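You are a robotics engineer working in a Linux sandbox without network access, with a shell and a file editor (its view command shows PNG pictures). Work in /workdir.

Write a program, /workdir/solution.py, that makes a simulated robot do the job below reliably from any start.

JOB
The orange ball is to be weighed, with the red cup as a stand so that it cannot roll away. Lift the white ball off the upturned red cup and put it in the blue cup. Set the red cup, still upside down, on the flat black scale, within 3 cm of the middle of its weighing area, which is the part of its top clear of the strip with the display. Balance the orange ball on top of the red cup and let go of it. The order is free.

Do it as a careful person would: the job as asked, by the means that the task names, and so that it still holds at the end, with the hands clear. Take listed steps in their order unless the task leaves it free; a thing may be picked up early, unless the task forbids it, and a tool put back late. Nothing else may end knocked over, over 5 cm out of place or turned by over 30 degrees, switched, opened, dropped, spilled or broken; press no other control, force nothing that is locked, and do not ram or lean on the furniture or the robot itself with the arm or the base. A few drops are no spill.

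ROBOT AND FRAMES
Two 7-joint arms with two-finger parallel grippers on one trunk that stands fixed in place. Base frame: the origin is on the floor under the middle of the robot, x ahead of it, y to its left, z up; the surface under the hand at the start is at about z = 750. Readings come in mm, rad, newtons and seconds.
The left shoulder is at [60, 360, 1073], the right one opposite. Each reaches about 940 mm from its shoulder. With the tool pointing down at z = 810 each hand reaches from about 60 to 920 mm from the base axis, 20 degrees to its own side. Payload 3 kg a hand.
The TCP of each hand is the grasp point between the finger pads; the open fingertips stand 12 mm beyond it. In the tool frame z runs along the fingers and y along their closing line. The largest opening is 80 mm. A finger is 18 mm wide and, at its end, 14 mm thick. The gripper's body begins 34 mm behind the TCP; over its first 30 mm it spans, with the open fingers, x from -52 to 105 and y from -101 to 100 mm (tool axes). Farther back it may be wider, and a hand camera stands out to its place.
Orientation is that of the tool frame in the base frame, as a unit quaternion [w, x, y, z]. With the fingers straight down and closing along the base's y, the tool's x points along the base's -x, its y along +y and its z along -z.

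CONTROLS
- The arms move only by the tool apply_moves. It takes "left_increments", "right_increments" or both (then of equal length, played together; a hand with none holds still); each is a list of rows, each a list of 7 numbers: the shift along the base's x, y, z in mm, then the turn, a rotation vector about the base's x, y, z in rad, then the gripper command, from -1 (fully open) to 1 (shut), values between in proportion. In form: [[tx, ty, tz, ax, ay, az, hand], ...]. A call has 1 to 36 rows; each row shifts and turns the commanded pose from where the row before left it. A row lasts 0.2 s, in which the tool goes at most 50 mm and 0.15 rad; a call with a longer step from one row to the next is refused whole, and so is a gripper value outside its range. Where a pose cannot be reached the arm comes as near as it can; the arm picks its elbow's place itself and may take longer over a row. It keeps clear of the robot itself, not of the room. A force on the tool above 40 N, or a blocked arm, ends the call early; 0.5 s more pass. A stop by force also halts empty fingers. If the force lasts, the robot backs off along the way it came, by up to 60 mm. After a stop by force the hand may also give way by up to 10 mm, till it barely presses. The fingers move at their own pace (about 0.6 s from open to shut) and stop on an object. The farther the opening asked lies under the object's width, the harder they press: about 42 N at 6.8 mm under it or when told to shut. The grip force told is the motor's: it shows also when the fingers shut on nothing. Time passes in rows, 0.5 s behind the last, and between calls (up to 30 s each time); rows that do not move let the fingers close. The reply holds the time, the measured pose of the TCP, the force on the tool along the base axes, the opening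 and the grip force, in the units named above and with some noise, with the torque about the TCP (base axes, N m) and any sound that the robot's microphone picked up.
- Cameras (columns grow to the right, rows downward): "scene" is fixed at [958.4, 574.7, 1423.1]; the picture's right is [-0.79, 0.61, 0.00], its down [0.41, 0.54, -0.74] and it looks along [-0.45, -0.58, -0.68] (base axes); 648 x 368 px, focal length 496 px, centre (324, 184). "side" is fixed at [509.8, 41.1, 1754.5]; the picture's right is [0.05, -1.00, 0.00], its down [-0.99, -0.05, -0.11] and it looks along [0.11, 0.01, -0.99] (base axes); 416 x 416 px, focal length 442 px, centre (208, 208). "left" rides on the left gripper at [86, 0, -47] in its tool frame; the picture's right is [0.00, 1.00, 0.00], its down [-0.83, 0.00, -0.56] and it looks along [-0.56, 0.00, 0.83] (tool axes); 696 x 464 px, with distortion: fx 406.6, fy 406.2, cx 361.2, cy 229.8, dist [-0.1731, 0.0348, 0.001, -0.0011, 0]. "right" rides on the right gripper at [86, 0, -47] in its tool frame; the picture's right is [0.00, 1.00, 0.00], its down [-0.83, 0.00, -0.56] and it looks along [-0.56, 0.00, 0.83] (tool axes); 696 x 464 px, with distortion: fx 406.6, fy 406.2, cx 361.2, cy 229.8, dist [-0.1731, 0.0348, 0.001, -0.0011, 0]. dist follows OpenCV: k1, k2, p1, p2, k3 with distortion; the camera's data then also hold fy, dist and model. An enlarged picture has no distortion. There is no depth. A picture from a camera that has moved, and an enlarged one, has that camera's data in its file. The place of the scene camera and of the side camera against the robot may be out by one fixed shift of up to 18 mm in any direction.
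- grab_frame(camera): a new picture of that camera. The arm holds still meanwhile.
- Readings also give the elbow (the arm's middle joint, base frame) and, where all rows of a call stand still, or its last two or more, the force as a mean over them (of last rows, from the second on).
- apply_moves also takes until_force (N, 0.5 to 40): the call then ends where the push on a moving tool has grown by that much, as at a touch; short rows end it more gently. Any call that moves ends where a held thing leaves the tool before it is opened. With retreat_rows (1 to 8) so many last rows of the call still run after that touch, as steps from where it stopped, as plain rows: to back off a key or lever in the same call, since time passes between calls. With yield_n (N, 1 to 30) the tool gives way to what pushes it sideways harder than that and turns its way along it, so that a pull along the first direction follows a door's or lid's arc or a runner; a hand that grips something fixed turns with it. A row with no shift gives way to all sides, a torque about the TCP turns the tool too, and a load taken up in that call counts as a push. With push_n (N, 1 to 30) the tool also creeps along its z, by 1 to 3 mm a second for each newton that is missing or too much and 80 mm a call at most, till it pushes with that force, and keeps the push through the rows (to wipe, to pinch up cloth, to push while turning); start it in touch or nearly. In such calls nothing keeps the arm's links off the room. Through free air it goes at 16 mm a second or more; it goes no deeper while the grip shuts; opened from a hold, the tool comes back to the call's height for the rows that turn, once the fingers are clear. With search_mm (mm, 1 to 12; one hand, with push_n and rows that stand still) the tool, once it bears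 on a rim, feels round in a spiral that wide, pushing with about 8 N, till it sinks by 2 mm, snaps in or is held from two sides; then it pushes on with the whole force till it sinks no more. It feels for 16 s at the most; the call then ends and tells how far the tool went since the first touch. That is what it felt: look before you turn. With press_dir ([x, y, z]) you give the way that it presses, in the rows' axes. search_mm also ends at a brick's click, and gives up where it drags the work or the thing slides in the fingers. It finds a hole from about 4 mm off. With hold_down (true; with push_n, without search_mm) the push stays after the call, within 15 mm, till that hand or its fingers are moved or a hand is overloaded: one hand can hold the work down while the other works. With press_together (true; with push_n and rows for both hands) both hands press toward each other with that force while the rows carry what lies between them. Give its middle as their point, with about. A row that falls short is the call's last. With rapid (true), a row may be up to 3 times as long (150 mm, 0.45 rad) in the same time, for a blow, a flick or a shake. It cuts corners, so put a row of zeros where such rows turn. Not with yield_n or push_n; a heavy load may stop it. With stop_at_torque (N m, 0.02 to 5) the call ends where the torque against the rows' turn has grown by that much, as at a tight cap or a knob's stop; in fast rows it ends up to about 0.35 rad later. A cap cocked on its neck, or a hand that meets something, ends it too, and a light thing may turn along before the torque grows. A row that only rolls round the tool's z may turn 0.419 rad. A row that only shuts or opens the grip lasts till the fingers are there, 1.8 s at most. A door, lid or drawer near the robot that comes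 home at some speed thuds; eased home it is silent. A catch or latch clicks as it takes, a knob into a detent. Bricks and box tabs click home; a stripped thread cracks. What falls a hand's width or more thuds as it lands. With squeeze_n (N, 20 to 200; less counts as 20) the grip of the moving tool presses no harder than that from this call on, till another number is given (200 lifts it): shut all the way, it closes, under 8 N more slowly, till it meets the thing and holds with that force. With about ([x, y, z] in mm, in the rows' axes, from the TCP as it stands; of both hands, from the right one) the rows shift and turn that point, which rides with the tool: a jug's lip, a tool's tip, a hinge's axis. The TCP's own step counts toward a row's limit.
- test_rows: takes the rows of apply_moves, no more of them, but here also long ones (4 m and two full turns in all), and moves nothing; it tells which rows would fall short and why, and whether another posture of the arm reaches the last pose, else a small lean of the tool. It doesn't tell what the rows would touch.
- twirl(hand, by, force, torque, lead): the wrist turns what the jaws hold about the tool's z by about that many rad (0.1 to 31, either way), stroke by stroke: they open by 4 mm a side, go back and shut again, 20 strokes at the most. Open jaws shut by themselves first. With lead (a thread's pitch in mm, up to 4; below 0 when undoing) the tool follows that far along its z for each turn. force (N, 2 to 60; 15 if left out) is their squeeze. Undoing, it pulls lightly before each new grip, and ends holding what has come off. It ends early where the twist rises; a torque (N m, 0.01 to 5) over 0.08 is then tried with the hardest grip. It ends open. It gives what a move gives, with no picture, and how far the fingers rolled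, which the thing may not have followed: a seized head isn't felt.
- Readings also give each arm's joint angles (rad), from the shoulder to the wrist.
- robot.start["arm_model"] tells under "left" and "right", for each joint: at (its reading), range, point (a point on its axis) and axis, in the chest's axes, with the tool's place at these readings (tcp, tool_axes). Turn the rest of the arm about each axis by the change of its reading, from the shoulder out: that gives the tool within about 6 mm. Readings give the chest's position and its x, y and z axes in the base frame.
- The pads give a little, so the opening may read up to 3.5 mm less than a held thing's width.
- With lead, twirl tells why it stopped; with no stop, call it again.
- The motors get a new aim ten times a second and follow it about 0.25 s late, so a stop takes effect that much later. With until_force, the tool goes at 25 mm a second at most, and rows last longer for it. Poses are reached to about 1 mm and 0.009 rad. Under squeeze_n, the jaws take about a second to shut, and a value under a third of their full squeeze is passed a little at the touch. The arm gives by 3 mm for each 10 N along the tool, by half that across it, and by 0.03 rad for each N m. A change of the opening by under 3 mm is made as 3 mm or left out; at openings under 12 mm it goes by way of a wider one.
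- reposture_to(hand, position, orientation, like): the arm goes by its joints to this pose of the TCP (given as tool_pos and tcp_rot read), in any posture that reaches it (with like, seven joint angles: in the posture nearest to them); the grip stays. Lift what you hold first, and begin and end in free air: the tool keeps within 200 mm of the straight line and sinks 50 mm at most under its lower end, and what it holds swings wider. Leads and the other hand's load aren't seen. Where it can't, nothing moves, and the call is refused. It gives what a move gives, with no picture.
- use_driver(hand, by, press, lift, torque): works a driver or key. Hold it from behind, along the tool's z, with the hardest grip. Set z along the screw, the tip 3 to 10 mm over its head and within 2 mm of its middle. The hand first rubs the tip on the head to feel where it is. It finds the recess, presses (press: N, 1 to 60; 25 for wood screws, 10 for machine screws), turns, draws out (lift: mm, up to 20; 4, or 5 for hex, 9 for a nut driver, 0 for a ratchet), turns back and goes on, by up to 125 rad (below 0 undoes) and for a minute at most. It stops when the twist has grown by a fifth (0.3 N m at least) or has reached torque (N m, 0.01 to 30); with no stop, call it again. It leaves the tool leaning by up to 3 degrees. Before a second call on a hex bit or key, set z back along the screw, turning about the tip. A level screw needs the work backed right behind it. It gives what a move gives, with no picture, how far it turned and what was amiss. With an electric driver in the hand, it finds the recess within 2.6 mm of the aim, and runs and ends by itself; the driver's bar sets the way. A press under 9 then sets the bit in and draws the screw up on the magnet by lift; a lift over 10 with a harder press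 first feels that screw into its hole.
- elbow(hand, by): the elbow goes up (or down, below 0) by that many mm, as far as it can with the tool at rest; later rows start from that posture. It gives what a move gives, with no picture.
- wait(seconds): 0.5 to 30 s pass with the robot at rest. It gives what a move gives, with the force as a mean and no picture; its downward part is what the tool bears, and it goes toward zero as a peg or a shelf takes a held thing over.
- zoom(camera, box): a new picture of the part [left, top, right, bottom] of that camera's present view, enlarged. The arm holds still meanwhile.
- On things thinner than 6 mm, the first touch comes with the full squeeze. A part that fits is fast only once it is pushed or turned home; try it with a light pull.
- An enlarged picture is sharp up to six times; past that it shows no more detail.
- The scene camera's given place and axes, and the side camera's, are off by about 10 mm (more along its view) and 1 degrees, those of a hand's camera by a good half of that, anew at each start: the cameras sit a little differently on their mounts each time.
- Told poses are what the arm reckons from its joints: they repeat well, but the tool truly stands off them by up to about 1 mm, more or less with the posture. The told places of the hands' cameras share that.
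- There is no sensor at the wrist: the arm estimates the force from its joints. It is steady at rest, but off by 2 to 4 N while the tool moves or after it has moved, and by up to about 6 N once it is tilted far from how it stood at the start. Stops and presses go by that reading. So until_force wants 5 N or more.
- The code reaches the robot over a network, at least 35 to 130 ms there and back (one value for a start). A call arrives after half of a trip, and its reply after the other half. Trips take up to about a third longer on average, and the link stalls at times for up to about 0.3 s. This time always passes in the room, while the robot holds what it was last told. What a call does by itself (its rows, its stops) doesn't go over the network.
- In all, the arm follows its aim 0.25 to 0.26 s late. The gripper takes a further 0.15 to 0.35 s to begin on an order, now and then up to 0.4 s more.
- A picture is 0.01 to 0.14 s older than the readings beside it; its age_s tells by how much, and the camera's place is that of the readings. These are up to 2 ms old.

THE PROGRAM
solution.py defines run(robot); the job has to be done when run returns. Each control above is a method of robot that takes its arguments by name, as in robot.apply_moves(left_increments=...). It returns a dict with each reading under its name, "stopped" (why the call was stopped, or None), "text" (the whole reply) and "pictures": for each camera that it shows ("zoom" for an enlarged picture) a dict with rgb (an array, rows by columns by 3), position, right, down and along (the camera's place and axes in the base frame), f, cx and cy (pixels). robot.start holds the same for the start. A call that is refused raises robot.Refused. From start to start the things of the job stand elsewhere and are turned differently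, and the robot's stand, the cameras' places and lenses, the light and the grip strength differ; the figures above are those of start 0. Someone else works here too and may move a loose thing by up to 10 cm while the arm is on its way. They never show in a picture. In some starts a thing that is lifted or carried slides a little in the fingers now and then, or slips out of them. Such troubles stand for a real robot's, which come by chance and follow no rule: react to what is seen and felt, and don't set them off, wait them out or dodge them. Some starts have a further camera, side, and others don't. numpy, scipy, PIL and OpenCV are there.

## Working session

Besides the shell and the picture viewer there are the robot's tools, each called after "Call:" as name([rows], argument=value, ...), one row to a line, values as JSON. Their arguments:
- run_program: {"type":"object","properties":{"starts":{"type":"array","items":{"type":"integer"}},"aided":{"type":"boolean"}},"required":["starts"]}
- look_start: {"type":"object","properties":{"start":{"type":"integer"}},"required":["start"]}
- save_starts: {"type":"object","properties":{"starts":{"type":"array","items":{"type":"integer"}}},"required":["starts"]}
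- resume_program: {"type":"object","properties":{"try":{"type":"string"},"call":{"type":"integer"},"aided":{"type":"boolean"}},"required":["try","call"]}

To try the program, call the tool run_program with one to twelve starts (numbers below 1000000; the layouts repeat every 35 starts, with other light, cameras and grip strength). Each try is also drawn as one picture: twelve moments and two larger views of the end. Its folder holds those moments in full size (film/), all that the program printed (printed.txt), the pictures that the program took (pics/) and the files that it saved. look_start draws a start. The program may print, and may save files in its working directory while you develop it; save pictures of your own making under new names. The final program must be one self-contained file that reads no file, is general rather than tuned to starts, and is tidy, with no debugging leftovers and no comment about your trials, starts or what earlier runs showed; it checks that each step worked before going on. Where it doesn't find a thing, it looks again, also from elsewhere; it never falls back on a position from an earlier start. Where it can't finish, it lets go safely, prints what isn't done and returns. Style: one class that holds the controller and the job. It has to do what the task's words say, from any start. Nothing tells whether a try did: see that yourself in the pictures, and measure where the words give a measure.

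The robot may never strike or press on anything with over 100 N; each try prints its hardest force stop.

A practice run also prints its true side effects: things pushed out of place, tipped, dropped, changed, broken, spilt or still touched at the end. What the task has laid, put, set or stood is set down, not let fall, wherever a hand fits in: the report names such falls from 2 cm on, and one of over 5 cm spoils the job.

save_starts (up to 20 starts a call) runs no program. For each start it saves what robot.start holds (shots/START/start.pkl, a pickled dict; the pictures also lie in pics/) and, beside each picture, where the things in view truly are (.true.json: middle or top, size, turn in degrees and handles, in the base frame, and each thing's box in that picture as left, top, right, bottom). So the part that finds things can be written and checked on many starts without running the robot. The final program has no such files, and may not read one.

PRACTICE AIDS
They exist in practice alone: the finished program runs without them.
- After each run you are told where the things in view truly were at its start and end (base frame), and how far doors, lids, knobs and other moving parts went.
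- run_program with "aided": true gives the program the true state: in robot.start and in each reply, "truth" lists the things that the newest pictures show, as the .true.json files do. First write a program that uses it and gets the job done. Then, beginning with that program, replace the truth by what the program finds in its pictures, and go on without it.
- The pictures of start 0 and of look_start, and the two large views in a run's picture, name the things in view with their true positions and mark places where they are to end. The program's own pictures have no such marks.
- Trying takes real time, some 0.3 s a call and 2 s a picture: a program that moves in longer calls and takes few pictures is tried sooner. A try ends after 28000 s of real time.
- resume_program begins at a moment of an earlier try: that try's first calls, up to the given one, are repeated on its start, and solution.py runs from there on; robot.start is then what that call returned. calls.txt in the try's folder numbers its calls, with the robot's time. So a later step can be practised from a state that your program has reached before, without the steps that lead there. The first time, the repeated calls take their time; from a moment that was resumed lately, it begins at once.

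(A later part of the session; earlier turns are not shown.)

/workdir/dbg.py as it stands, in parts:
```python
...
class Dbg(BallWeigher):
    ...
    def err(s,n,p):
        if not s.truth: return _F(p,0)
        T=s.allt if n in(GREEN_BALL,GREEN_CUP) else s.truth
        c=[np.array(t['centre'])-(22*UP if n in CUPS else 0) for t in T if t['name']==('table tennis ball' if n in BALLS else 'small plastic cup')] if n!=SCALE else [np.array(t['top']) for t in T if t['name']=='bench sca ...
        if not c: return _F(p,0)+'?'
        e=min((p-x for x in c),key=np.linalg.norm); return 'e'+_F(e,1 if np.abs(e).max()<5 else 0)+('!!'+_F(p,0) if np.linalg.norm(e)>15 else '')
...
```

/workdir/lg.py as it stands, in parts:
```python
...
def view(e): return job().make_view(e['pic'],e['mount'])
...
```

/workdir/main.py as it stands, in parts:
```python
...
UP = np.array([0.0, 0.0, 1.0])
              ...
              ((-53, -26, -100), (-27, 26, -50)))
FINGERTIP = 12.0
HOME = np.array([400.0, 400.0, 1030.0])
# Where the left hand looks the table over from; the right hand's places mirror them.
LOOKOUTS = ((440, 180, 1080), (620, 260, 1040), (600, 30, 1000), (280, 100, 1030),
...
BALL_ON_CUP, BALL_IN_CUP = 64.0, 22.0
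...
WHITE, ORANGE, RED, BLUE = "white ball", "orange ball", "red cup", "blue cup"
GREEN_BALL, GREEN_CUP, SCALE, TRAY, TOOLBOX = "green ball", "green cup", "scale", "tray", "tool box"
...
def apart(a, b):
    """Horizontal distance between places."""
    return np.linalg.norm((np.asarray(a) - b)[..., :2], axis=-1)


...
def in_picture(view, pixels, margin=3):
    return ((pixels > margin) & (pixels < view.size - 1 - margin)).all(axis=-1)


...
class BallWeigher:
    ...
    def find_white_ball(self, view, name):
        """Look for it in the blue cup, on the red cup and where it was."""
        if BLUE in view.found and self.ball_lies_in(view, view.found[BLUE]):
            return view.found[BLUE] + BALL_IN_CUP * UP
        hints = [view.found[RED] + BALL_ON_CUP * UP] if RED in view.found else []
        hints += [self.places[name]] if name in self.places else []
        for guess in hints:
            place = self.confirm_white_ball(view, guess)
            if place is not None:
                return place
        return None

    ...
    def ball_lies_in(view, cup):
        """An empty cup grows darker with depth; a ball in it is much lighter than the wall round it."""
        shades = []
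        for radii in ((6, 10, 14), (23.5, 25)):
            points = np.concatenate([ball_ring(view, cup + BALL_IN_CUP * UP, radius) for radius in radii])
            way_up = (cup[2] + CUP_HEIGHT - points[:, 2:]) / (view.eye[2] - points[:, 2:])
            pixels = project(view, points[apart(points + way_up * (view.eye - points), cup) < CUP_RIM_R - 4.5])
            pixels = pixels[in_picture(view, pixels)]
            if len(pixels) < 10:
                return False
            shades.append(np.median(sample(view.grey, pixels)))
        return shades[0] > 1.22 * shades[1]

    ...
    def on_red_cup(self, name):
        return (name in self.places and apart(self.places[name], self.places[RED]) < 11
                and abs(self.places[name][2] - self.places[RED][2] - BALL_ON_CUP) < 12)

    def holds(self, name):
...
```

View /workdir/my/a.png

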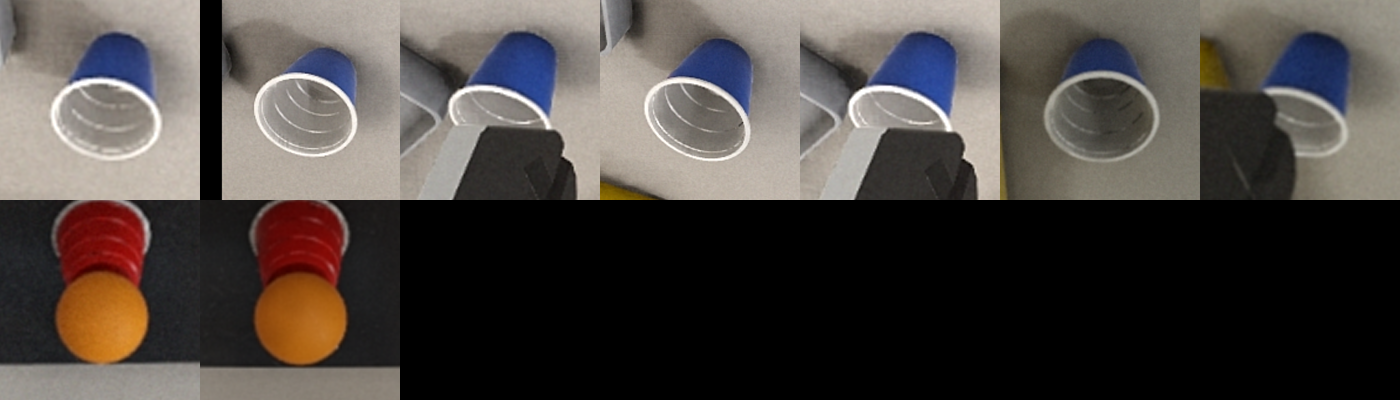

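```bash
cd /workdir && python3 - <<'EOF'
s=open('main.py').read()
def rep(a,b,n=1):
    global s
    assert s.count(a)==n,(s.count(a),a)
    s=s.replace(a,b)
rep('''        """Look for it in the blue cup, on the red cup and where it was."""
        if BLUE in view.found and self.ball_lies_in(view, view.found[BLUE]):
            return view.found[BLUE] + BALL_IN_CUP * UP
''','''        """Look for it in the blue cup, on the red cup and where it was."""
        if BLUE in view.found and self.ball_lies_in(view, view.found[BLUE]):
            return view.found[BLUE] + BALL_IN_CUP * UP
''')
rep('''            pixels = pixels[in_picture(view, pixels)]
            if len(pixels) < 10:
                return False
''','''            if len(pixels) < 10 or not in_picture(view, pixels, FINGER_MARGIN).all():
                return False
''')
rep('''FINGERTIP = 12.0
''','''FINGERTIP = 12.0
FINGER_MARGIN = 100  # The fingers reach less than so many pixels into a hand's picture.
''')
rep('''        return (name in self.places and apart(self.places[name], self.places[RED]) < 11
                and abs(self.places[name][2] - self.places[RED][2] - BALL_ON_CUP) < 12)
''','''        return name in self.places and np.linalg.norm(self.places[RED] + BALL_ON_CUP * UP - self.places[name]) < 25
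''')
open('main.py','w').write(s)
d=open('dbg.py').read()
d=d.replace("""        T=s.allt if n in(GREEN_BALL,GREEN_CUP) else s.truth
""","""        T=s.truth
        if n in(GREEN_BALL,GREEN_CUP): return ''
""")
open('dbg.py','w').write(d)
EOF
cat main.py dbg.py > solution.py
cat > dg.sh <<'EOF'
#!/bin/bash
# dg.sh run-prefix : the unusual lines of each try
for d in runs/$1_*; do echo "== $d $(tail -1 $d/printed.txt)"; grep -v -E '^(Done|cpu)' $d/printed.txt | head -5
grep -E 'MOVED|FAILED|FORCE|!!|picked False|CAL.*False|still.*False|EXTRA' $d/diag.txt | grep -v 'force on the tool changed' | awk '/CAL/||$1>45' | cut -c1-200 | head -${2:-12}
python3 - $d <<'PY'
import sys,re,numpy as np
last=None
for l in open(sys.argv[1]+'/diag.txt'):
    if 'PICK' in l: last=None; what=l.split()[2:4]
    m=re.search(r'held (\S+) true offset (\S+) (\S+)',l)
    if m:
        o=np.array(eval(m[2])); t=float(m[3])
        if last is not None and (np.linalg.norm(o-last[0])>2.5 or abs(t-last[1])>4): print('  SLID',what,last,l.rstrip())
        last=(o,t)
PY
done
EOF
chmod +x dg.sh; ./dg.sh 006 2
```

```text
== runs/006_start1 cpu 22 pics 52
 213.2 look#50 r [503,-262,1037] sse[2.4,-1.9,0.0] rce[-0.8,-0.1,1.2] bce[-1.8,-2.3,-0.3] gce[4,3,-5] obe[11,2,-12]!![641,-260,820] gbe[1.8,1.2,-4.8] wbe[-1.8,-2.3,-0.3]
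== runs/006_start11 cpu 21 pics 52
  58.0 look#17 l [626,320,985] rce[0.4,0.4,-0.8] bce[-0.4,1.2,0.2] obe[2.9,-3.2,-4.9] wbe[204,107,-2]!![869,162,772]
  58.0   MOVED white ball [686,320,817] -> [869,162,772]
  SLID ['left', 'white'] (array([ 0.2, -0.2,  1.9]), 0.0)   97.1     held [858,165,859] true offset [-0.0,-0.2,3.2] 14 32.3
== runs/006_start12 cpu 19 pics 43
  SLID ['left', 'white'] (array([-1.2, -0.7,  3.8]), 3.0)   78.9     held [845,66,857] true offset [-0.9,-0.0,3.5] 26 32.6
== runs/006_start14 cpu 18 pics 43
  SLID ['left', 'white'] (array([0.8, 0.5, 1.5]), 1.0)   73.7     held [852,163,856] true offset [1.8,0.1,4.2] 16 32.5
== runs/006_start2 cpu 20 pics 47
 134.4   MOVED red cup [519,1,751] -> [555,53,751]
== runs/006_start27 cpu 18 pics 43
  SLID ['left', 'white'] (array([0.5, 0.3, 2.4]), 3.0)   73.5     held [864,170,856] true offset [0.2,0.7,2.2] 25 32.8
```

Call:
run_program(starts=[103,109,113,120,121,125,131,133,134,135], aided=true)

```text
start 103: the program ran to its end; ended at 218 s after 133 calls; force stops 0; side effects: none; picture: runs/007_start103/film.png
truly, at the start (base frame, mm): table tennis ball middle [687.0, 270.0, 816.0], turned -90.0 degrees; small plastic cup middle [672.0, 108.0, 772.0], turned -156.0 degrees; small plastic cup middle [687.0, 270.0, 774.0], turned -90.0 degrees; bench scale pan top [678.0, -260.0, 768.0], turned -90.0 degrees; table tennis ball middle [665.0, 5.0, 774.0], turned -90.0 degrees; upturned red cup top [687.0, 270.0, 796.0], turned -90.0 degrees; yellow link wire middle [681.0, 356.0, 755.0]; taped wire joint middle [641.0, 446.0, 755.0], turned -104.0 degrees; white return wire middle [689.0, 377.0, 754.0]; spare wire connector middle [643.0, 461.0, 753.0], turned -148.0 degrees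; motor shaft middle [739.0, 402.0, 778.0], turned to -0.0 degrees (shut 0.0, open 360.0); barrel power jack middle [646.0, 479.0, 760.0], turned -124.0 degrees; barrel power plug middle [620.0, 497.0, 761.0], turned -124.0 degrees; table tennis ball middle [648.0, -80.0, 774.0], turned -90.0 degrees; red spare wire middle [680.0, 484.0, 759.0]; brown extension wire middle [685.0, 481.0, 760.0]
truly, at the end (base frame, mm): table tennis ball middle [672.0, 108.0, 772.0], turned -88.0 degrees; small plastic cup middle [672.0, 108.0, 772.0], turned -156.0 degrees; small plastic cup middle [677.0, -263.0, 790.0], turned -90.0 degrees; bench scale pan top [678.0, -260.0, 768.0], turned -90.0 degrees; table tennis ball middle [678.0, -263.0, 832.0], turned -30.0 degrees; upturned red cup top [677.0, -263.0, 812.0], turned -90.0 degrees; cleaning cloth middle [400.0, -468.0, 753.0], its own corners [[292.0, -377.0, 756.0], [307.0, -575.0, 754.0], [506.0, -559.0, 753.0], [491.0, -360.0, 753.0]], 100% lying open; bench scale tare button middle [574.0, -315.0, 769.0], slid to -0.0 (shut 0.0, open 2.0); battery tester spring contact middle [608.0, -423.0, 775.0], slid to -0.0 (shut 0.0, open 4.0); battery tester slider middle [608.0, -491.0, 779.0], slid to -0.0 (shut 0.0, open 12.0); battery tester middle [630.0, -460.0, 767.0], turned -90.0 degrees; barrel power plug middle [620.0, 497.0, 761.0], turned -124.0 degrees; taped wire joint middle [641.0, 446.0, 755.0], turned -104.0 degrees; barrel power jack middle [646.0, 479.0, 760.0], turned -124.0 degrees; yellow link wire middle [681.0, 356.0, 755.0]; red spare wire middle [680.0, 484.0, 759.0]
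truly, parts that move: motor shaft turns from 0 (shut) to 360 (open) degrees: -0 at the start, -0 to -0 on the way, -0 at the end; bench scale tare button slides from 0 (shut) to 2 (open) mm: -0 at the start, -0 to -0 on the way, -0 at the end; battery tester slider slides from 0 (shut) to 12 (open) mm: -0 at the start, -0 to -0 on the way, -0 at the end; tool box clasp turns from 0 (shut) to 80 (open) degrees: 0 at the start, 0 to 0 on the way, 0 at the end; tool box handle turns from 0 (shut) to 90 (open) degrees: -0 at the start, -0 to -0 on the way, -0 at the end; second left parts cabinet drawer slides from 0 (shut) to 125 (open) mm: 0 at the start, 0 to 0 on the way, 0 at the end; tool box lid turns from 0 (shut) to 100 (open) degrees: -0 at the start, -0 to -0 on the way, -0 at the end; third left parts cabinet drawer slides from 0 (shut) to 125 (open) mm: 0 at the start, 0 to 0 on the way, 0 at the end
Done: the white ball in the blue cup
Done: the red cup upside down in the middle of the scale
Done: the orange ball on top of the red cup
cpu 20 pics 43

start 109: the program ran to its end; ended at 227 s after 142 calls; force stops 0; side effects: none; picture: runs/007_start109/film.png
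truly, at the start (base frame, mm): table tennis ball middle [687.0, 270.0, 816.0], turned -90.0 degrees; small plastic cup middle [767.0, 62.0, 772.0], turned 156.0 degrees; small plastic cup middle [687.0, 270.0, 774.0], turned -90.0 degrees; bench scale pan top [678.0, -260.0, 768.0], turned -90.0 degrees; table tennis ball middle [665.0, 5.0, 774.0], turned -90.0 degrees; upturned red cup top [687.0, 270.0, 796.0], turned -90.0 degrees; table tennis ball middle [648.0, -80.0, 774.0], turned -90.0 degrees; ball tray middle [660.0, -40.0, 764.0], turned -90.0 degrees; bench scale middle [660.0, -260.0, 759.0], turned -90.0 degrees; small plastic cup middle [780.0, -90.0, 772.0], turned -90.0 degrees; tool box clasp middle [841.0, -41.0, 825.0], turned to 0.0 degrees (shut 0.0, open 80.0); top left parts cabinet drawer middle [937.0, -240.0, 998.0], slid to 0.0 (shut 0.0, open 125.0); second left parts cabinet drawer middle [937.0, -240.0, 925.0], slid to 0.0 (shut 0.0, open 125.0); bench scale tare button middle [574.0, -315.0, 769.0], slid to -0.0 (shut 0.0, open 2.0); tool box handle middle [900.0, -45.0, 846.0], turned to -0.0 degrees (shut 0.0, open 90.0); top second parts cabinet drawer middle [937.0, -337.0, 998.0], slid to 0.0 (shut 0.0, open 125.0)
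truly, at the end (base frame, mm): table tennis ball middle [767.0, 62.0, 772.0], turned -87.0 degrees; small plastic cup middle [767.0, 62.0, 772.0], turned 156.0 degrees; small plastic cup middle [677.0, -260.0, 790.0], turned -90.0 degrees; bench scale pan top [678.0, -260.0, 768.0], turned -90.0 degrees; table tennis ball middle [678.0, -259.0, 832.0], turned -150.0 degrees; upturned red cup top [677.0, -260.0, 812.0], turned -90.0 degrees; cleaning cloth middle [400.0, -468.0, 753.0], its own corners [[292.0, -377.0, 756.0], [307.0, -576.0, 754.0], [506.0, -559.0, 753.0], [491.0, -360.0, 753.0]], 100% lying open; bench scale tare button middle [574.0, -315.0, 769.0], slid to -0.0 (shut 0.0, open 2.0); battery tester spring contact middle [608.0, -423.0, 775.0], slid to -0.0 (shut 0.0, open 4.0); battery tester slider middle [608.0, -491.0, 779.0], slid to -0.0 (shut 0.0, open 12.0); barrel power plug middle [620.0, 497.0, 761.0], turned -124.0 degrees; battery tester middle [630.0, -460.0, 767.0], turned -90.0 degrees; taped wire joint middle [641.0, 446.0, 755.0], turned -104.0 degrees; barrel power jack middle [646.0, 479.0, 760.0], turned -124.0 degrees; yellow link wire middle [681.0, 356.0, 755.0]; bench scale middle [660.0, -260.0, 759.0], turned -90.0 degrees
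truly, parts that move: tool box clasp turns from 0 (shut) to 80 (open) degrees: 0 at the start, 0 to 0 on the way, 0 at the end; top left parts cabinet drawer slides from 0 (shut) to 125 (open) mm: 0 at the start, 0 to 0 on the way, 0 at the end; second left parts cabinet drawer slides from 0 (shut) to 125 (open) mm: 0 at the start, 0 to 0 on the way, 0 at the end; bench scale tare button slides from 0 (shut) to 2 (open) mm: -0 at the start, -0 to -0 on the way, -0 at the end; tool box handle turns from 0 (shut) to 90 (open) degrees: -0 at the start, -0 to -0 on the way, -0 at the end; top second parts cabinet drawer slides from 0 (shut) to 125 (open) mm: 0 at the start, 0 to 0 on the way, 0 at the end; battery tester spring contact slides from 0 (shut) to 4 (open) mm: -0 at the start, -0 to -0 on the way, -0 at the end; battery tester slider slides from 0 (shut) to 12 (open) mm: -0 at the start, -0 to -0 on the way, -0 at the end
Done: the white ball in the blue cup
Done: the red cup upside down in the middle of the scale
Done: the orange ball on top of the red cup
cpu 20 pics 45

start 113: the program ran to its end; ended at 333 s after 189 calls; force stops 0; side effects: none; picture: runs/007_start113/film.png
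truly, at the start (base frame, mm): table tennis ball middle [687.0, 270.0, 816.0], turned -90.0 degrees; small plastic cup middle [770.0, 25.0, 772.0], turned -149.0 degrees; small plastic cup middle [687.0, 270.0, 774.0], turned -90.0 degrees; bench scale pan top [678.0, -260.0, 768.0], turned -90.0 degrees; table tennis ball middle [665.0, 5.0, 774.0], turned -90.0 degrees; upturned red cup top [687.0, 270.0, 796.0], turned -90.0 degrees; table tennis ball middle [648.0, -80.0, 774.0], turned -90.0 degrees; ball tray middle [660.0, -40.0, 764.0], turned -90.0 degrees; bench scale middle [660.0, -260.0, 759.0], turned -90.0 degrees; bench scale tare button middle [574.0, -315.0, 769.0], slid to -0.0 (shut 0.0, open 2.0); yellow link wire middle [681.0, 356.0, 755.0]; white return wire middle [689.0, 377.0, 754.0]; taped wire joint middle [641.0, 446.0, 755.0], turned -104.0 degrees; small plastic cup middle [780.0, -90.0, 772.0], turned -90.0 degrees; tool box clasp middle [841.0, -41.0, 825.0], turned to 0.0 degrees (shut 0.0, open 80.0); barrel power plug middle [620.0, 497.0, 761.0], turned -124.0 degrees
truly, at the end (base frame, mm): table tennis ball middle [771.0, 26.0, 772.0], turned -90.0 degrees; small plastic cup middle [771.0, 26.0, 772.0], turned -149.0 degrees; small plastic cup middle [674.0, -261.0, 790.0], turned -90.0 degrees; bench scale pan top [678.0, -260.0, 768.0], turned -90.0 degrees; table tennis ball middle [675.0, -260.0, 832.0], turned -150.0 degrees; upturned red cup top [674.0, -261.0, 812.0], turned -90.0 degrees; cleaning cloth middle [400.0, -468.0, 753.0], its own corners [[292.0, -377.0, 756.0], [307.0, -576.0, 754.0], [506.0, -559.0, 753.0], [491.0, -360.0, 753.0]], 100% lying open; bench scale tare button middle [574.0, -315.0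, 769.0], slid to -0.0 (shut 0.0, open 2.0); battery tester spring contact middle [608.0, -423.0, 775.0], slid to -0.0 (shut 0.0, open 4.0); battery tester slider middle [608.0, -491.0, 779.0], slid to -0.0 (shut 0.0, open 12.0); barrel power plug middle [620.0, 497.0, 761.0], turned -124.0 degrees; battery tester middle [630.0, -460.0, 767.0], turned -90.0 degrees; taped wire joint middle [641.0, 446.0, 755.0], turned -104.0 degrees; barrel power jack middle [646.0, 479.0, 760.0], turned -124.0 degrees; yellow link wire middle [681.0, 356.0, 755.0]; bench scale middle [660.0, -260.0, 759.0], turned -90.0 degrees
truly, parts that move: bench scale tare button slides from 0 (shut) to 2 (open) mm: -0 at the start, -0 to -0 on the way, -0 at the end; tool box clasp turns from 0 (shut) to 80 (open) degrees: 0 at the start, 0 to 0 on the way, 0 at the end; battery tester slider slides from 0 (shut) to 12 (open) mm: -0 at the start, -0 to -0 on the way, -0 at the end; motor shaft turns from 0 (shut) to 360 (open) degrees: -0 at the start, -0 to -0 on the way, -0 at the end; tool box handle turns from 0 (shut) to 90 (open) degrees: -0 at the start, -0 to -0 on the way, -0 at the end; tool box lid turns from 0 (shut) to 100 (open) degrees: -0 at the start, -0 to -0 on the way, -0 at the end; second left parts cabinet drawer slides from 0 (shut) to 125 (open) mm: 0 at the start, 0 to 0 on the way, 0 at the end; third left parts cabinet drawer slides from 0 (shut) to 125 (open) mm: 0 at the start, 0 to 0 on the way, 0 at the end
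Done: the white ball in the blue cup
Done: the red cup upside down in the middle of the scale
Done: the orange ball on top of the red cup
cpu 27 pics 59

start 120: the program ran to its end; ended at 236 s after 139 calls; force stops 0; side effects: none; picture: runs/007_start120/film.png
truly, at the start (base frame, mm): table tennis ball middle [687.0, 270.0, 816.0], turned -90.0 degrees; small plastic cup middle [535.0, 1.0, 772.0], turned -80.0 degrees; small plastic cup middle [687.0, 270.0, 774.0], turned -90.0 degrees; bench scale pan top [678.0, -260.0, 768.0], turned -90.0 degrees; table tennis ball middle [665.0, 5.0, 774.0], turned -90.0 degrees; upturned red cup top [687.0, 270.0, 796.0], turned -90.0 degrees; table tennis ball middle [648.0, -80.0, 774.0], turned -90.0 degrees; bench scale middle [660.0, -260.0, 759.0], turned -90.0 degrees; bench scale tare button middle [574.0, -315.0, 769.0], slid to -0.0 (shut 0.0, open 2.0); ball tray middle [660.0, -40.0, 764.0], turned -90.0 degrees; yellow link wire middle [681.0, 356.0, 755.0]; small plastic cup middle [780.0, -90.0, 772.0], turned -90.0 degrees; white return wire middle [689.0, 377.0, 754.0]; motor shaft middle [739.0, 401.0, 778.0], turned to -0.0 degrees (shut 0.0, open 360.0); three-wire connector middle [749.0, 302.0, 753.0], turned -18.0 degrees; tool box clasp middle [841.0, -41.0, 825.0], turned to 0.0 degrees (shut 0.0, open 80.0)
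truly, at the end (base frame, mm): table tennis ball middle [535.0, 1.0, 771.0], turned -90.0 degrees; small plastic cup middle [535.0, 1.0, 772.0], turned -80.0 degrees; small plastic cup middle [677.0, -260.0, 790.0], turned -90.0 degrees; bench scale pan top [678.0, -260.0, 768.0], turned -90.0 degrees; table tennis ball middle [677.0, -260.0, 832.0], turned -30.0 degrees; upturned red cup top [677.0, -260.0, 812.0], turned -90.0 degrees; cleaning cloth middle [400.0, -468.0, 753.0], its own corners [[292.0, -377.0, 756.0], [307.0, -576.0, 754.0], [506.0, -559.0, 753.0], [491.0, -360.0, 753.0]], 100% lying open; bench scale tare button middle [574.0, -315.0, 769.0], slid to -0.0 (shut 0.0, open 2.0); battery tester spring contact middle [608.0, -423.0, 775.0], slid to -0.0 (shut 0.0, open 4.0); battery tester slider middle [608.0, -491.0, 779.0], slid to -0.0 (shut 0.0, open 12.0); barrel power plug middle [620.0, 497.0, 761.0], turned -124.0 degrees; battery tester middle [630.0, -460.0, 767.0], turned -90.0 degrees; taped wire joint middle [641.0, 446.0, 755.0], turned -104.0 degrees; barrel power jack middle [646.0, 479.0, 760.0], turned -124.0 degrees; yellow link wire middle [681.0, 356.0, 755.0]; red spare wire middle [680.0, 484.0, 759.0]
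truly, parts that move: bench scale tare button slides from 0 (shut) to 2 (open) mm: -0 at the start, -0 to -0 on the way, -0 at the end; motor shaft turns from 0 (shut) to 360 (open) degrees: -0 at the start, -0 to -0 on the way, -0 at the end; tool box clasp turns from 0 (shut) to 80 (open) degrees: 0 at the start, 0 to 0 on the way, 0 at the end; battery tester slider slides from 0 (shut) to 12 (open) mm: -0 at the start, -0 to -0 on the way, -0 at the end; tool box handle turns from 0 (shut) to 90 (open) degrees: -0 at the start, -0 to -0 on the way, -0 at the end; tool box lid turns from 0 (shut) to 100 (open) degrees: -0 at the start, -0 to -0 on the way, -0 at the end; second left parts cabinet drawer slides from 0 (shut) to 125 (open) mm: 0 at the start, 0 to 0 on the way, 0 at the end; third left parts cabinet drawer slides from 0 (shut) to 125 (open) mm: 0 at the start, 0 to 0 on the way, 0 at the end
Done: the white ball in the blue cup
Done: the red cup upside down in the middle of the scale
Done: the orange ball on top of the red cup
cpu 20 pics 44

start 121: the program ran to its end; ended at 217 s after 136 calls; force stops 0; side effects: none; picture: runs/007_start121/film.png
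truly, at the start (base frame, mm): table tennis ball middle [687.0, 320.0, 816.0], turned -90.0 degrees; small plastic cup middle [843.0, 164.0, 772.0], turned -147.0 degrees; small plastic cup middle [687.0, 320.0, 774.0], turned -90.0 degrees; bench scale pan top [678.0, -210.0, 768.0], turned -90.0 degrees; table tennis ball middle [665.0, 55.0, 774.0], turned -90.0 degrees; upturned red cup top [687.0, 320.0, 796.0], turned -90.0 degrees; top left parts cabinet drawer middle [937.0, -190.0, 998.0], slid to 0.0 (shut 0.0, open 125.0); top second parts cabinet drawer middle [937.0, -287.0, 998.0], slid to 0.0 (shut 0.0, open 125.0); bench scale middle [660.0, -210.0, 759.0], turned -90.0 degrees; aa battery middle [939.0, -288.0, 988.0], turned 0.0 degrees; bench scale tare button middle [574.0, -265.0, 769.0], slid to -0.0 (shut 0.0, open 2.0); second left parts cabinet drawer middle [937.0, -190.0, 925.0], slid to 0.0 (shut 0.0, open 125.0); second second parts cabinet drawer middle [937.0, -287.0, 925.0], slid to 0.0 (shut 0.0, open 125.0); table tennis ball middle [648.0, -30.0, 774.0], turned -90.0 degrees; washer middle [938.0, -287.0, 909.0], turned 0.0 degrees; battery tester spring contact middle [608.0, -373.0, 775.0], slid to -0.0 (shut 0.0, open 4.0)
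truly, at the end (base frame, mm): table tennis ball middle [843.0, 164.0, 772.0], turned -120.0 degrees; small plastic cup middle [843.0, 164.0, 772.0], turned -147.0 degrees; small plastic cup middle [677.0, -211.0, 790.0], turned -90.0 degrees; bench scale pan top [678.0, -210.0, 768.0], turned -90.0 degrees; table tennis ball middle [677.0, -211.0, 832.0], turned -30.0 degrees; upturned red cup top [677.0, -211.0, 812.0], turned -90.0 degrees; cleaning cloth middle [400.0, -418.0, 753.0], its own corners [[292.0, -327.0, 756.0], [307.0, -526.0, 754.0], [506.0, -509.0, 753.0], [491.0, -310.0, 753.0]], 100% lying open; battery tester slider middle [608.0, -441.0, 779.0], slid to -0.0 (shut 0.0, open 12.0); battery tester spring contact middle [608.0, -373.0, 775.0], slid to -0.0 (shut 0.0, open 4.0); bench scale tare button middle [574.0, -265.0, 769.0], slid to -0.0 (shut 0.0, open 2.0); battery tester middle [630.0, -410.0, 767.0], turned -90.0 degrees; barrel power jack middle [646.0, 529.0, 760.0], turned -124.0 degrees; yellow link wire middle [681.0, 406.0, 755.0]; white return wire middle [689.0, 427.0, 754.0]; bench scale middle [660.0, -210.0, 759.0], turned -90.0 degrees; stepper motor middle [748.0, 455.0, 762.0], turned -70.0 degrees
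truly, parts that move: top left parts cabinet drawer slides from 0 (shut) to 125 (open) mm: 0 at the start, 0 to 0 on the way, 0 at the end; top second parts cabinet drawer slides from 0 (shut) to 125 (open) mm: 0 at the start, 0 to 0 on the way, 0 at the end; bench scale tare button slides from 0 (shut) to 2 (open) mm: -0 at the start, -0 to -0 on the way, -0 at the end; second left parts cabinet drawer slides from 0 (shut) to 125 (open) mm: 0 at the start, 0 to 0 on the way, 0 at the end; second second parts cabinet drawer slides from 0 (shut) to 125 (open) mm: 0 at the start, 0 to 0 on the way, 0 at the end; battery tester spring contact slides from 0 (shut) to 4 (open) mm: -0 at the start, -0 to -0 on the way, -0 at the end; battery tester slider slides from 0 (shut) to 12 (open) mm: -0 at the start, -0 to -0 on the way, -0 at the end; motor shaft turns from 0 (shut) to 360 (open) degrees: -0 at the start, -0 to -0 on the way, -0 at the end
Done: the white ball in the blue cup
Done: the red cup upside down in the middle of the scale
Done: the orange ball on top of the red cup
cpu 20 pics 43

start 125: the program ran to its end; ended at 227 s after 135 calls; force stops 0; side effects: none; picture: runs/007_start125/film.png
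truly, at the start (base frame, mm): table tennis ball middle [687.0, 320.0, 816.0], turned -90.0 degrees; small plastic cup middle [786.0, 94.0, 772.0], turned 115.0 degrees; small plastic cup middle [687.0, 320.0, 774.0], turned -90.0 degrees; bench scale pan top [678.0, -210.0, 768.0], turned -90.0 degrees; table tennis ball middle [665.0, 55.0, 774.0], turned -90.0 degrees; upturned red cup top [687.0, 320.0, 796.0], turned -90.0 degrees; bench scale tare button middle [574.0, -265.0, 769.0], slid to -0.0 (shut 0.0, open 2.0); bench scale middle [660.0, -210.0, 759.0], turned -90.0 degrees; battery tester spring contact middle [608.0, -373.0, 775.0], slid to -0.0 (shut 0.0, open 4.0); table tennis ball middle [648.0, -30.0, 774.0], turned -90.0 degrees; yellow link wire middle [681.0, 406.0, 755.0]; white return wire middle [689.0, 427.0, 754.0]; battery tester middle [630.0, -410.0, 767.0], turned -90.0 degrees; battery tester slider middle [608.0, -441.0, 779.0], slid to -0.0 (shut 0.0, open 12.0); three-wire connector middle [749.0, 352.0, 753.0], turned -18.0 degrees; top left parts cabinet drawer middle [937.0, -190.0, 998.0], slid to 0.0 (shut 0.0, open 125.0)
truly, at the end (base frame, mm): table tennis ball middle [786.0, 94.0, 772.0], turned -107.0 degrees; small plastic cup middle [786.0, 94.0, 772.0], turned 115.0 degrees; small plastic cup middle [676.0, -214.0, 790.0], turned -90.0 degrees; bench scale pan top [678.0, -210.0, 768.0], turned -90.0 degrees; table tennis ball middle [677.0, -214.0, 832.0], turned -30.0 degrees; upturned red cup top [676.0, -214.0, 812.0], turned -90.0 degrees; cleaning cloth middle [400.0, -418.0, 753.0], its own corners [[292.0, -327.0, 756.0], [307.0, -526.0, 754.0], [506.0, -509.0, 753.0], [491.0, -310.0, 753.0]], 100%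 lying open; battery tester slider middle [608.0, -441.0, 779.0], slid to -0.0 (shut 0.0, open 12.0); battery tester spring contact middle [608.0, -373.0, 775.0], slid to -0.0 (shut 0.0, open 4.0); bench scale tare button middle [574.0, -265.0, 769.0], slid to -0.0 (shut 0.0, open 2.0); battery tester middle [630.0, -410.0, 767.0], turned -90.0 degrees; barrel power plug middle [620.0, 547.0, 761.0], turned -124.0 degrees; taped wire joint middle [641.0, 496.0, 755.0], turned -104.0 degrees; barrel power jack middle [646.0, 529.0, 760.0], turned -124.0 degrees; yellow link wire middle [681.0, 406.0, 755.0]; white return wire middle [689.0, 427.0, 754.0]
truly, parts that move: bench scale tare button slides from 0 (shut) to 2 (open) mm: -0 at the start, -0 to -0 on the way, -0 at the end; battery tester spring contact slides from 0 (shut) to 4 (open) mm: -0 at the start, -0 to -0 on the way, -0 at the end; battery tester slider slides from 0 (shut) to 12 (open) mm: -0 at the start, -0 to -0 on the way, -0 at the end; top left parts cabinet drawer slides from 0 (shut) to 125 (open) mm: 0 at the start, 0 to 0 on the way, 0 at the end; motor shaft turns from 0 (shut) to 360 (open) degrees: -0 at the start, -0 to -0 on the way, -0 at the end; tool box clasp turns from 0 (shut) to 80 (open) degrees: 0 at the start, 0 to 0 on the way, 0 at the end; tool box handle turns from 0 (shut) to 90 (open) degrees: -0 at the start, -0 to -0 on the way, -0 at the end; tool box lid turns from 0 (shut) to 100 (open) degrees: -0 at the start, -0 to -0 on the way, -0 at the end
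Done: the white ball in the blue cup
Done: the red cup upside down in the middle of the scale
Done: the orange ball on top of the red cup
cpu 20 pics 43

start 131: the program ran to its end; ended at 182 s after 115 calls; force stops 0; side effects: none; picture: runs/007_start131/film.png
truly, at the start (base frame, mm): table tennis ball middle [637.0, 270.0, 816.0], turned -90.0 degrees; small plastic cup middle [745.0, 68.0, 772.0], turned -110.0 degrees; small plastic cup middle [637.0, 270.0, 774.0], turned -90.0 degrees; bench scale pan top [628.0, -260.0, 768.0], turned -90.0 degrees; table tennis ball middle [615.0, 5.0, 774.0], turned -90.0 degrees; upturned red cup top [637.0, 270.0, 796.0], turned -90.0 degrees; bench scale tare button middle [524.0, -315.0, 769.0], slid to -0.0 (shut 0.0, open 2.0); bench scale middle [610.0, -260.0, 759.0], turned -90.0 degrees; table tennis ball middle [598.0, -80.0, 774.0], turned -90.0 degrees; yellow link wire middle [631.0, 356.0, 755.0]; white return wire middle [639.0, 377.0, 754.0]; ball tray middle [610.0, -40.0, 764.0], turned -90.0 degrees; battery tester spring contact middle [558.0, -423.0, 775.0], slid to -0.0 (shut 0.0, open 4.0); taped wire joint middle [591.0, 446.0, 755.0], turned -104.0 degrees; motor shaft middle [689.0, 401.0, 778.0], turned to -0.0 degrees (shut 0.0, open 360.0); three-wire connector middle [699.0, 302.0, 753.0], turned -18.0 degrees
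truly, at the end (base frame, mm): table tennis ball middle [745.0, 68.0, 771.0], turned -90.0 degrees; small plastic cup middle [745.0, 68.0, 772.0], turned -110.0 degrees; small plastic cup middle [626.0, -262.0, 790.0], turned -135.0 degrees; bench scale pan top [628.0, -260.0, 768.0], turned -90.0 degrees; table tennis ball middle [626.0, -263.0, 832.0], turned -30.0 degrees; upturned red cup top [626.0, -262.0, 812.0], turned -135.0 degrees; cleaning cloth middle [350.0, -468.0, 753.0], its own corners [[242.0, -377.0, 756.0], [257.0, -575.0, 754.0], [456.0, -559.0, 753.0], [441.0, -360.0, 753.0]], 100% lying open; battery tester spring contact middle [558.0, -423.0, 775.0], slid to -0.0 (shut 0.0, open 4.0); bench scale tare button middle [524.0, -315.0, 769.0], slid to -0.0 (shut 0.0, open 2.0); battery tester slider middle [558.0, -491.0, 779.0], slid to -0.0 (shut 0.0, open 12.0); battery tester middle [580.0, -460.0, 767.0], turned -90.0 degrees; barrel power plug middle [570.0, 497.0, 761.0], turned -124.0 degrees; taped wire joint middle [591.0, 446.0, 755.0], turned -104.0 degrees; barrel power jack middle [596.0, 479.0, 760.0], turned -124.0 degrees; yellow link wire middle [631.0, 356.0, 755.0]; red spare wire middle [630.0, 484.0, 759.0]
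truly, parts that move: bench scale tare button slides from 0 (shut) to 2 (open) mm: -0 at the start, -0 to -0 on the way, -0 at the end; battery tester spring contact slides from 0 (shut) to 4 (open) mm: -0 at the start, -0 to -0 on the way, -0 at the end; motor shaft turns from 0 (shut) to 360 (open) degrees: -0 at the start, -0 to -0 on the way, -0 at the end; battery tester slider slides from 0 (shut) to 12 (open) mm: -0 at the start, -0 to -0 on the way, -0 at the end; tool box clasp turns from 0 (shut) to 80 (open) degrees: 0 at the start, 0 to 0 on the way, 0 at the end; tool box handle turns from 0 (shut) to 90 (open) degrees: -0 at the start, -0 to -0 on the way, -0 at the end; tool box lid turns from 0 (shut) to 100 (open) degrees: -0 at the start, -0 to -0 on the way, -0 at the end; second left parts cabinet drawer slides from 0 (shut) to 125 (open) mm: 0 at the start, 0 to 0 on the way, 0 at the end
Done: the white ball in the blue cup
Done: the red cup upside down in the middle of the scale
Done: the orange ball on top of the red cup
cpu 16 pics 38

start 133: the program ran to its end; ended at 186 s after 115 calls; force stops 0; side effects: none; picture: runs/007_start133/film.png
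truly, at the start (base frame, mm): table tennis ball middle [637.0, 270.0, 816.0], turned -90.0 degrees; small plastic cup middle [478.0, 3.0, 772.0], turned 117.0 degrees; small plastic cup middle [637.0, 270.0, 774.0], turned -90.0 degrees; bench scale pan top [628.0, -260.0, 768.0], turned -90.0 degrees; table tennis ball middle [615.0, 5.0, 774.0], turned -90.0 degrees; upturned red cup top [637.0, 270.0, 796.0], turned -90.0 degrees; table tennis ball middle [598.0, -80.0, 774.0], turned -90.0 degrees; ball tray middle [610.0, -40.0, 764.0], turned -90.0 degrees; bench scale middle [610.0, -260.0, 759.0], turned -90.0 degrees; bench scale tare button middle [524.0, -315.0, 769.0], slid to -0.0 (shut 0.0, open 2.0); yellow link wire middle [631.0, 356.0, 755.0]; white return wire middle [639.0, 377.0, 754.0]; motor shaft middle [689.0, 401.0, 778.0], turned to -0.0 degrees (shut 0.0, open 360.0); three-wire connector middle [699.0, 302.0, 753.0], turned -18.0 degrees; small plastic cup middle [730.0, -90.0, 772.0], turned -90.0 degrees; taped wire joint middle [591.0, 446.0, 755.0], turned -104.0 degrees
truly, at the end (base frame, mm): table tennis ball middle [479.0, 3.0, 772.0], turned -88.0 degrees; small plastic cup middle [479.0, 3.0, 772.0], turned 117.0 degrees; small plastic cup middle [632.0, -262.0, 790.0], turned -135.0 degrees; bench scale pan top [628.0, -260.0, 768.0], turned -90.0 degrees; table tennis ball middle [632.0, -261.0, 832.0], turned -30.0 degrees; upturned red cup top [632.0, -262.0, 812.0], turned -135.0 degrees; cleaning cloth middle [350.0, -468.0, 753.0], its own corners [[242.0, -377.0, 756.0], [257.0, -575.0, 754.0], [456.0, -559.0, 753.0], [441.0, -360.0, 753.0]], 100% lying open; battery tester spring contact middle [558.0, -423.0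, 775.0], slid to -0.0 (shut 0.0, open 4.0); bench scale tare button middle [524.0, -315.0, 769.0], slid to -0.0 (shut 0.0, open 2.0); battery tester slider middle [558.0, -491.0, 779.0], slid to -0.0 (shut 0.0, open 12.0); battery tester middle [580.0, -460.0, 767.0], turned -90.0 degrees; barrel power plug middle [570.0, 497.0, 761.0], turned -124.0 degrees; taped wire joint middle [591.0, 446.0, 755.0], turned -104.0 degrees; barrel power jack middle [596.0, 479.0, 760.0], turned -124.0 degrees; yellow link wire middle [631.0, 356.0, 755.0]; white return wire middle [639.0, 377.0, 754.0]
truly, parts that move: bench scale tare button slides from 0 (shut) to 2 (open) mm: -0 at the start, -0 to -0 on the way, -0 at the end; motor shaft turns from 0 (shut) to 360 (open) degrees: -0 at the start, -0 to -0 on the way, -0 at the end; battery tester slider slides from 0 (shut) to 12 (open) mm: -0 at the start, -0 to -0 on the way, -0 at the end; tool box clasp turns from 0 (shut) to 80 (open) degrees: 0 at the start, 0 to 0 on the way, 0 at the end; tool box handle turns from 0 (shut) to 90 (open) degrees: -0 at the start, -0 to -0 on the way, -0 at the end; tool box lid turns from 0 (shut) to 100 (open) degrees: -0 at the start, -0 to -0 on the way, -0 at the end; second left parts cabinet drawer slides from 0 (shut) to 125 (open) mm: 0 at the start, 0 to 0 on the way, 0 at the end; third left parts cabinet drawer slides from 0 (shut) to 125 (open) mm: 0 at the start, 0 to 0 on the way, 0 at the end
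Done: the white ball in the blue cup
Done: the red cup upside down in the middle of the scale
Done: the orange ball on top of the red cup
cpu 17 pics 38

start 134: the program ran to its end; ended at 225 s after 142 calls; force stops 0; side effects: none; picture: runs/007_start134/film.png
truly, at the start (base frame, mm): table tennis ball middle [637.0, 320.0, 816.0], turned -90.0 degrees; small plastic cup middle [743.0, 77.0, 772.0], turned -30.0 degrees; small plastic cup middle [637.0, 320.0, 774.0], turned -90.0 degrees; bench scale pan top [628.0, -210.0, 768.0], turned -90.0 degrees; table tennis ball middle [615.0, 55.0, 774.0], turned -90.0 degrees; upturned red cup top [637.0, 320.0, 796.0], turned -90.0 degrees; yellow link wire middle [631.0, 406.0, 755.0]; white return wire middle [639.0, 427.0, 754.0]; motor shaft middle [689.0, 451.0, 778.0], turned to -0.0 degrees (shut 0.0, open 360.0); three-wire connector middle [699.0, 352.0, 753.0], turned -18.0 degrees; table tennis ball middle [598.0, -30.0, 774.0], turned -90.0 degrees; stepper motor middle [698.0, 455.0, 762.0], turned -70.0 degrees; taped wire joint middle [591.0, 496.0, 755.0], turned -104.0 degrees; taped wire splice middle [718.0, 430.0, 753.0], turned -134.0 degrees; bench scale middle [610.0, -210.0, 759.0], turned -90.0 degrees; green bus wire middle [709.0, 459.0, 758.0]
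truly, at the end (base frame, mm): table tennis ball middle [744.0, 77.0, 772.0], turned -91.0 degrees; small plastic cup middle [744.0, 77.0, 772.0], turned -30.0 degrees; small plastic cup middle [632.0, -208.0, 790.0], turned -90.0 degrees; bench scale pan top [628.0, -210.0, 768.0], turned -90.0 degrees; table tennis ball middle [633.0, -207.0, 832.0], turned -29.0 degrees; upturned red cup top [632.0, -208.0, 812.0], turned -90.0 degrees; cleaning cloth middle [350.0, -418.0, 753.0], its own corners [[242.0, -327.0, 756.0], [257.0, -525.0, 754.0], [456.0, -509.0, 753.0], [441.0, -310.0, 753.0]], 100% lying open; battery tester slider middle [558.0, -441.0, 779.0], slid to -0.0 (shut 0.0, open 12.0); battery tester spring contact middle [558.0, -373.0, 775.0], slid to -0.0 (shut 0.0, open 4.0); bench scale tare button middle [524.0, -265.0, 769.0], slid to -0.0 (shut 0.0, open 2.0); battery tester middle [580.0, -410.0, 767.0], turned -90.0 degrees; taped wire joint middle [591.0, 496.0, 755.0], turned -104.0 degrees; barrel power plug middle [570.0, 547.0, 761.0], turned -124.0 degrees; barrel power jack middle [596.0, 529.0, 760.0], turned -124.0 degrees; yellow link wire middle [631.0, 406.0, 755.0]; white return wire middle [639.0, 427.0, 754.0]
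truly, parts that move: motor shaft turns from 0 (shut) to 360 (open) degrees: -0 at the start, -0 to -0 on the way, -0 at the end; battery tester slider slides from 0 (shut) to 12 (open) mm: -0 at the start, -0 to -0 on the way, -0 at the end; battery tester spring contact slides from 0 (shut) to 4 (open) mm: -0 at the start, -0 to -0 on the way, -0 at the end; bench scale tare button slides from 0 (shut) to 2 (open) mm: -0 at the start, -0 to -0 on the way, -0 at the end; tool box clasp turns from 0 (shut) to 80 (open) degrees: 0 at the start, 0 to 0 on the way, 0 at the end; tool box handle turns from 0 (shut) to 90 (open) degrees: -0 at the start, -0 to -0 on the way, -0 at the end; second left parts cabinet drawer slides from 0 (shut) to 125 (open) mm: 0 at the start, 0 to 0 on the way, 0 at the end; tool box lid turns from 0 (shut) to 100 (open) degrees: -0 at the start, -0 to -0 on the way, -0 at the end
Done: the white ball in the blue cup
Done: the red cup upside down in the middle of the scale
Done: the orange ball on top of the red cup
cpu 20 pics 45

start 135: the program ran to its end; ended at 179 s after 111 calls; force stops 0; side effects: none; picture: runs/007_start135/film.png
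truly, at the start (base frame, mm): table tennis ball middle [687.0, 220.0, 816.0], turned -90.0 degrees; small plastic cup middle [783.0, 17.0, 772.0], turned 34.0 degrees; small plastic cup middle [687.0, 220.0, 774.0], turned -90.0 degrees; bench scale pan top [678.0, -310.0, 768.0], turned -90.0 degrees; table tennis ball middle [665.0, -45.0, 774.0], turned -90.0 degrees; upturned red cup top [687.0, 220.0, 796.0], turned -90.0 degrees; bench scale middle [660.0, -310.0, 759.0], turned -90.0 degrees; bench scale tare button middle [574.0, -365.0, 769.0], slid to -0.0 (shut 0.0, open 2.0); table tennis ball middle [648.0, -130.0, 774.0], turned -90.0 degrees; top left parts cabinet drawer middle [937.0, -289.0, 998.0], slid to 0.0 (shut 0.0, open 125.0); battery tester spring contact middle [608.0, -473.0, 775.0], slid to -0.0 (shut 0.0, open 4.0); second left parts cabinet drawer middle [937.0, -289.0, 925.0], slid to 0.0 (shut 0.0, open 125.0); top second parts cabinet drawer middle [937.0, -386.0, 998.0], slid to 0.0 (shut 0.0, open 125.0); small plastic cup middle [780.0, -140.0, 772.0], turned -90.0 degrees; ball tray middle [660.0, -90.0, 764.0], turned -90.0 degrees; second second parts cabinet drawer middle [937.0, -386.0, 925.0], slid to 0.0 (shut 0.0, open 125.0)
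truly, at the end (base frame, mm): table tennis ball middle [783.0, 17.0, 771.0], turned -90.0 degrees; small plastic cup middle [783.0, 17.0, 772.0], turned 34.0 degrees; small plastic cup middle [683.0, -309.0, 790.0], turned -135.0 degrees; bench scale pan top [678.0, -310.0, 768.0], turned -90.0 degrees; table tennis ball middle [684.0, -309.0, 832.0], turned -30.0 degrees; upturned red cup top [683.0, -309.0, 812.0], turned -135.0 degrees; cleaning cloth middle [400.0, -518.0, 753.0], its own corners [[292.0, -427.0, 756.0], [307.0, -625.0, 754.0], [506.0, -609.0, 753.0], [491.0, -410.0, 753.0]], 100% lying open; bench scale tare button middle [574.0, -365.0, 769.0], slid to -0.0 (shut 0.0, open 2.0); battery tester spring contact middle [608.0, -473.0, 775.0], slid to -0.0 (shut 0.0, open 4.0); battery tester slider middle [608.0, -541.0, 779.0], slid to -0.0 (shut 0.0, open 12.0); taped wire joint middle [641.0, 396.0, 755.0], turned -104.0 degrees; barrel power jack middle [646.0, 429.0, 760.0], turned -124.0 degrees; battery tester middle [630.0, -510.0, 767.0], turned -90.0 degrees; bench scale middle [660.0, -310.0, 759.0], turned -90.0 degrees; red spare wire middle [680.0, 434.0, 759.0]; orange extension wire middle [684.0, 433.0, 760.0]
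truly, parts that move: bench scale tare button slides from 0 (shut) to 2 (open) mm: -0 at the start, -0 to -0 on the way, -0 at the end; top left parts cabinet drawer slides from 0 (shut) to 125 (open) mm: 0 at the start, 0 to 0 on the way, 0 at the end; battery tester spring contact slides from 0 (shut) to 4 (open) mm: -0 at the start, -0 to -0 on the way, -0 at the end; second left parts cabinet drawer slides from 0 (shut) to 125 (open) mm: 0 at the start, 0 to 0 on the way, 0 at the end; top second parts cabinet drawer slides from 0 (shut) to 125 (open) mm: 0 at the start, 0 to 0 on the way, 0 at the end; second second parts cabinet drawer slides from 0 (shut) to 125 (open) mm: 0 at the start, 0 to 0 on the way, 0 at the end; battery tester slider slides from 0 (shut) to 12 (open) mm: -0 at the start, -0 to -0 on the way, -0 at the end; motor shaft turns from 0 (shut) to 360 (open) degrees: -0 at the start, -0 to -0 on the way, -0 at the end
Done: the white ball in the blue cup
Done: the red cup upside down in the middle of the scale
Done: the orange ball on top of the red cup
cpu 16 pics 37
```

```bash
cd /workdir; sed -i 's/abs(t-last\[1\])>4/(abs(t-last[1])>4 and what[1]=="red")/' dg.sh; ./dg.sh 007
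```

```text
== runs/007_start103 cpu 20 pics 43
== runs/007_start109 cpu 20 pics 45
== runs/007_start113 cpu 27 pics 59
  46.0 look#14 r [439,-180,1079] sse[-4.5,-1.0,0.0] rce[2.3,-0.0,-1.1] bce[2.5,-0.3,-1.1] gc obe[0.7,-1.0,0.2] gb wbe[107,20,-3]!![772,25,771]
  56.5   MOVED white ball [772,25,771] -> [690,269,817]
 207.7 picked False 50.5 0.1
 253.2 picked False 50.5 0.0
== runs/007_start120 cpu 20 pics 44
== runs/007_start121 cpu 20 pics 43
== runs/007_start125 cpu 20 pics 43
== runs/007_start131 cpu 16 pics 38
== runs/007_start133 cpu 17 pics 38
== runs/007_start134 cpu 20 pics 45
 138.6   MOVED red cup [461,41,750] -> [469,-13,753]
  SLID ['right', 'orange'] (array([-1.5, -0. ,  6.5]), 0.0)  198.0     held [632,-207,884] true offset [-1.1,0.3,11.5] 1 32.2
  SLID ['right', 'orange'] (array([-1.2,  0.5, 11.9]), 0.0)  202.1     held [632,-207,845] true offset [-0.8,0.4,17.4] 2 31.1
== runs/007_start135 cpu 16 pics 37
```

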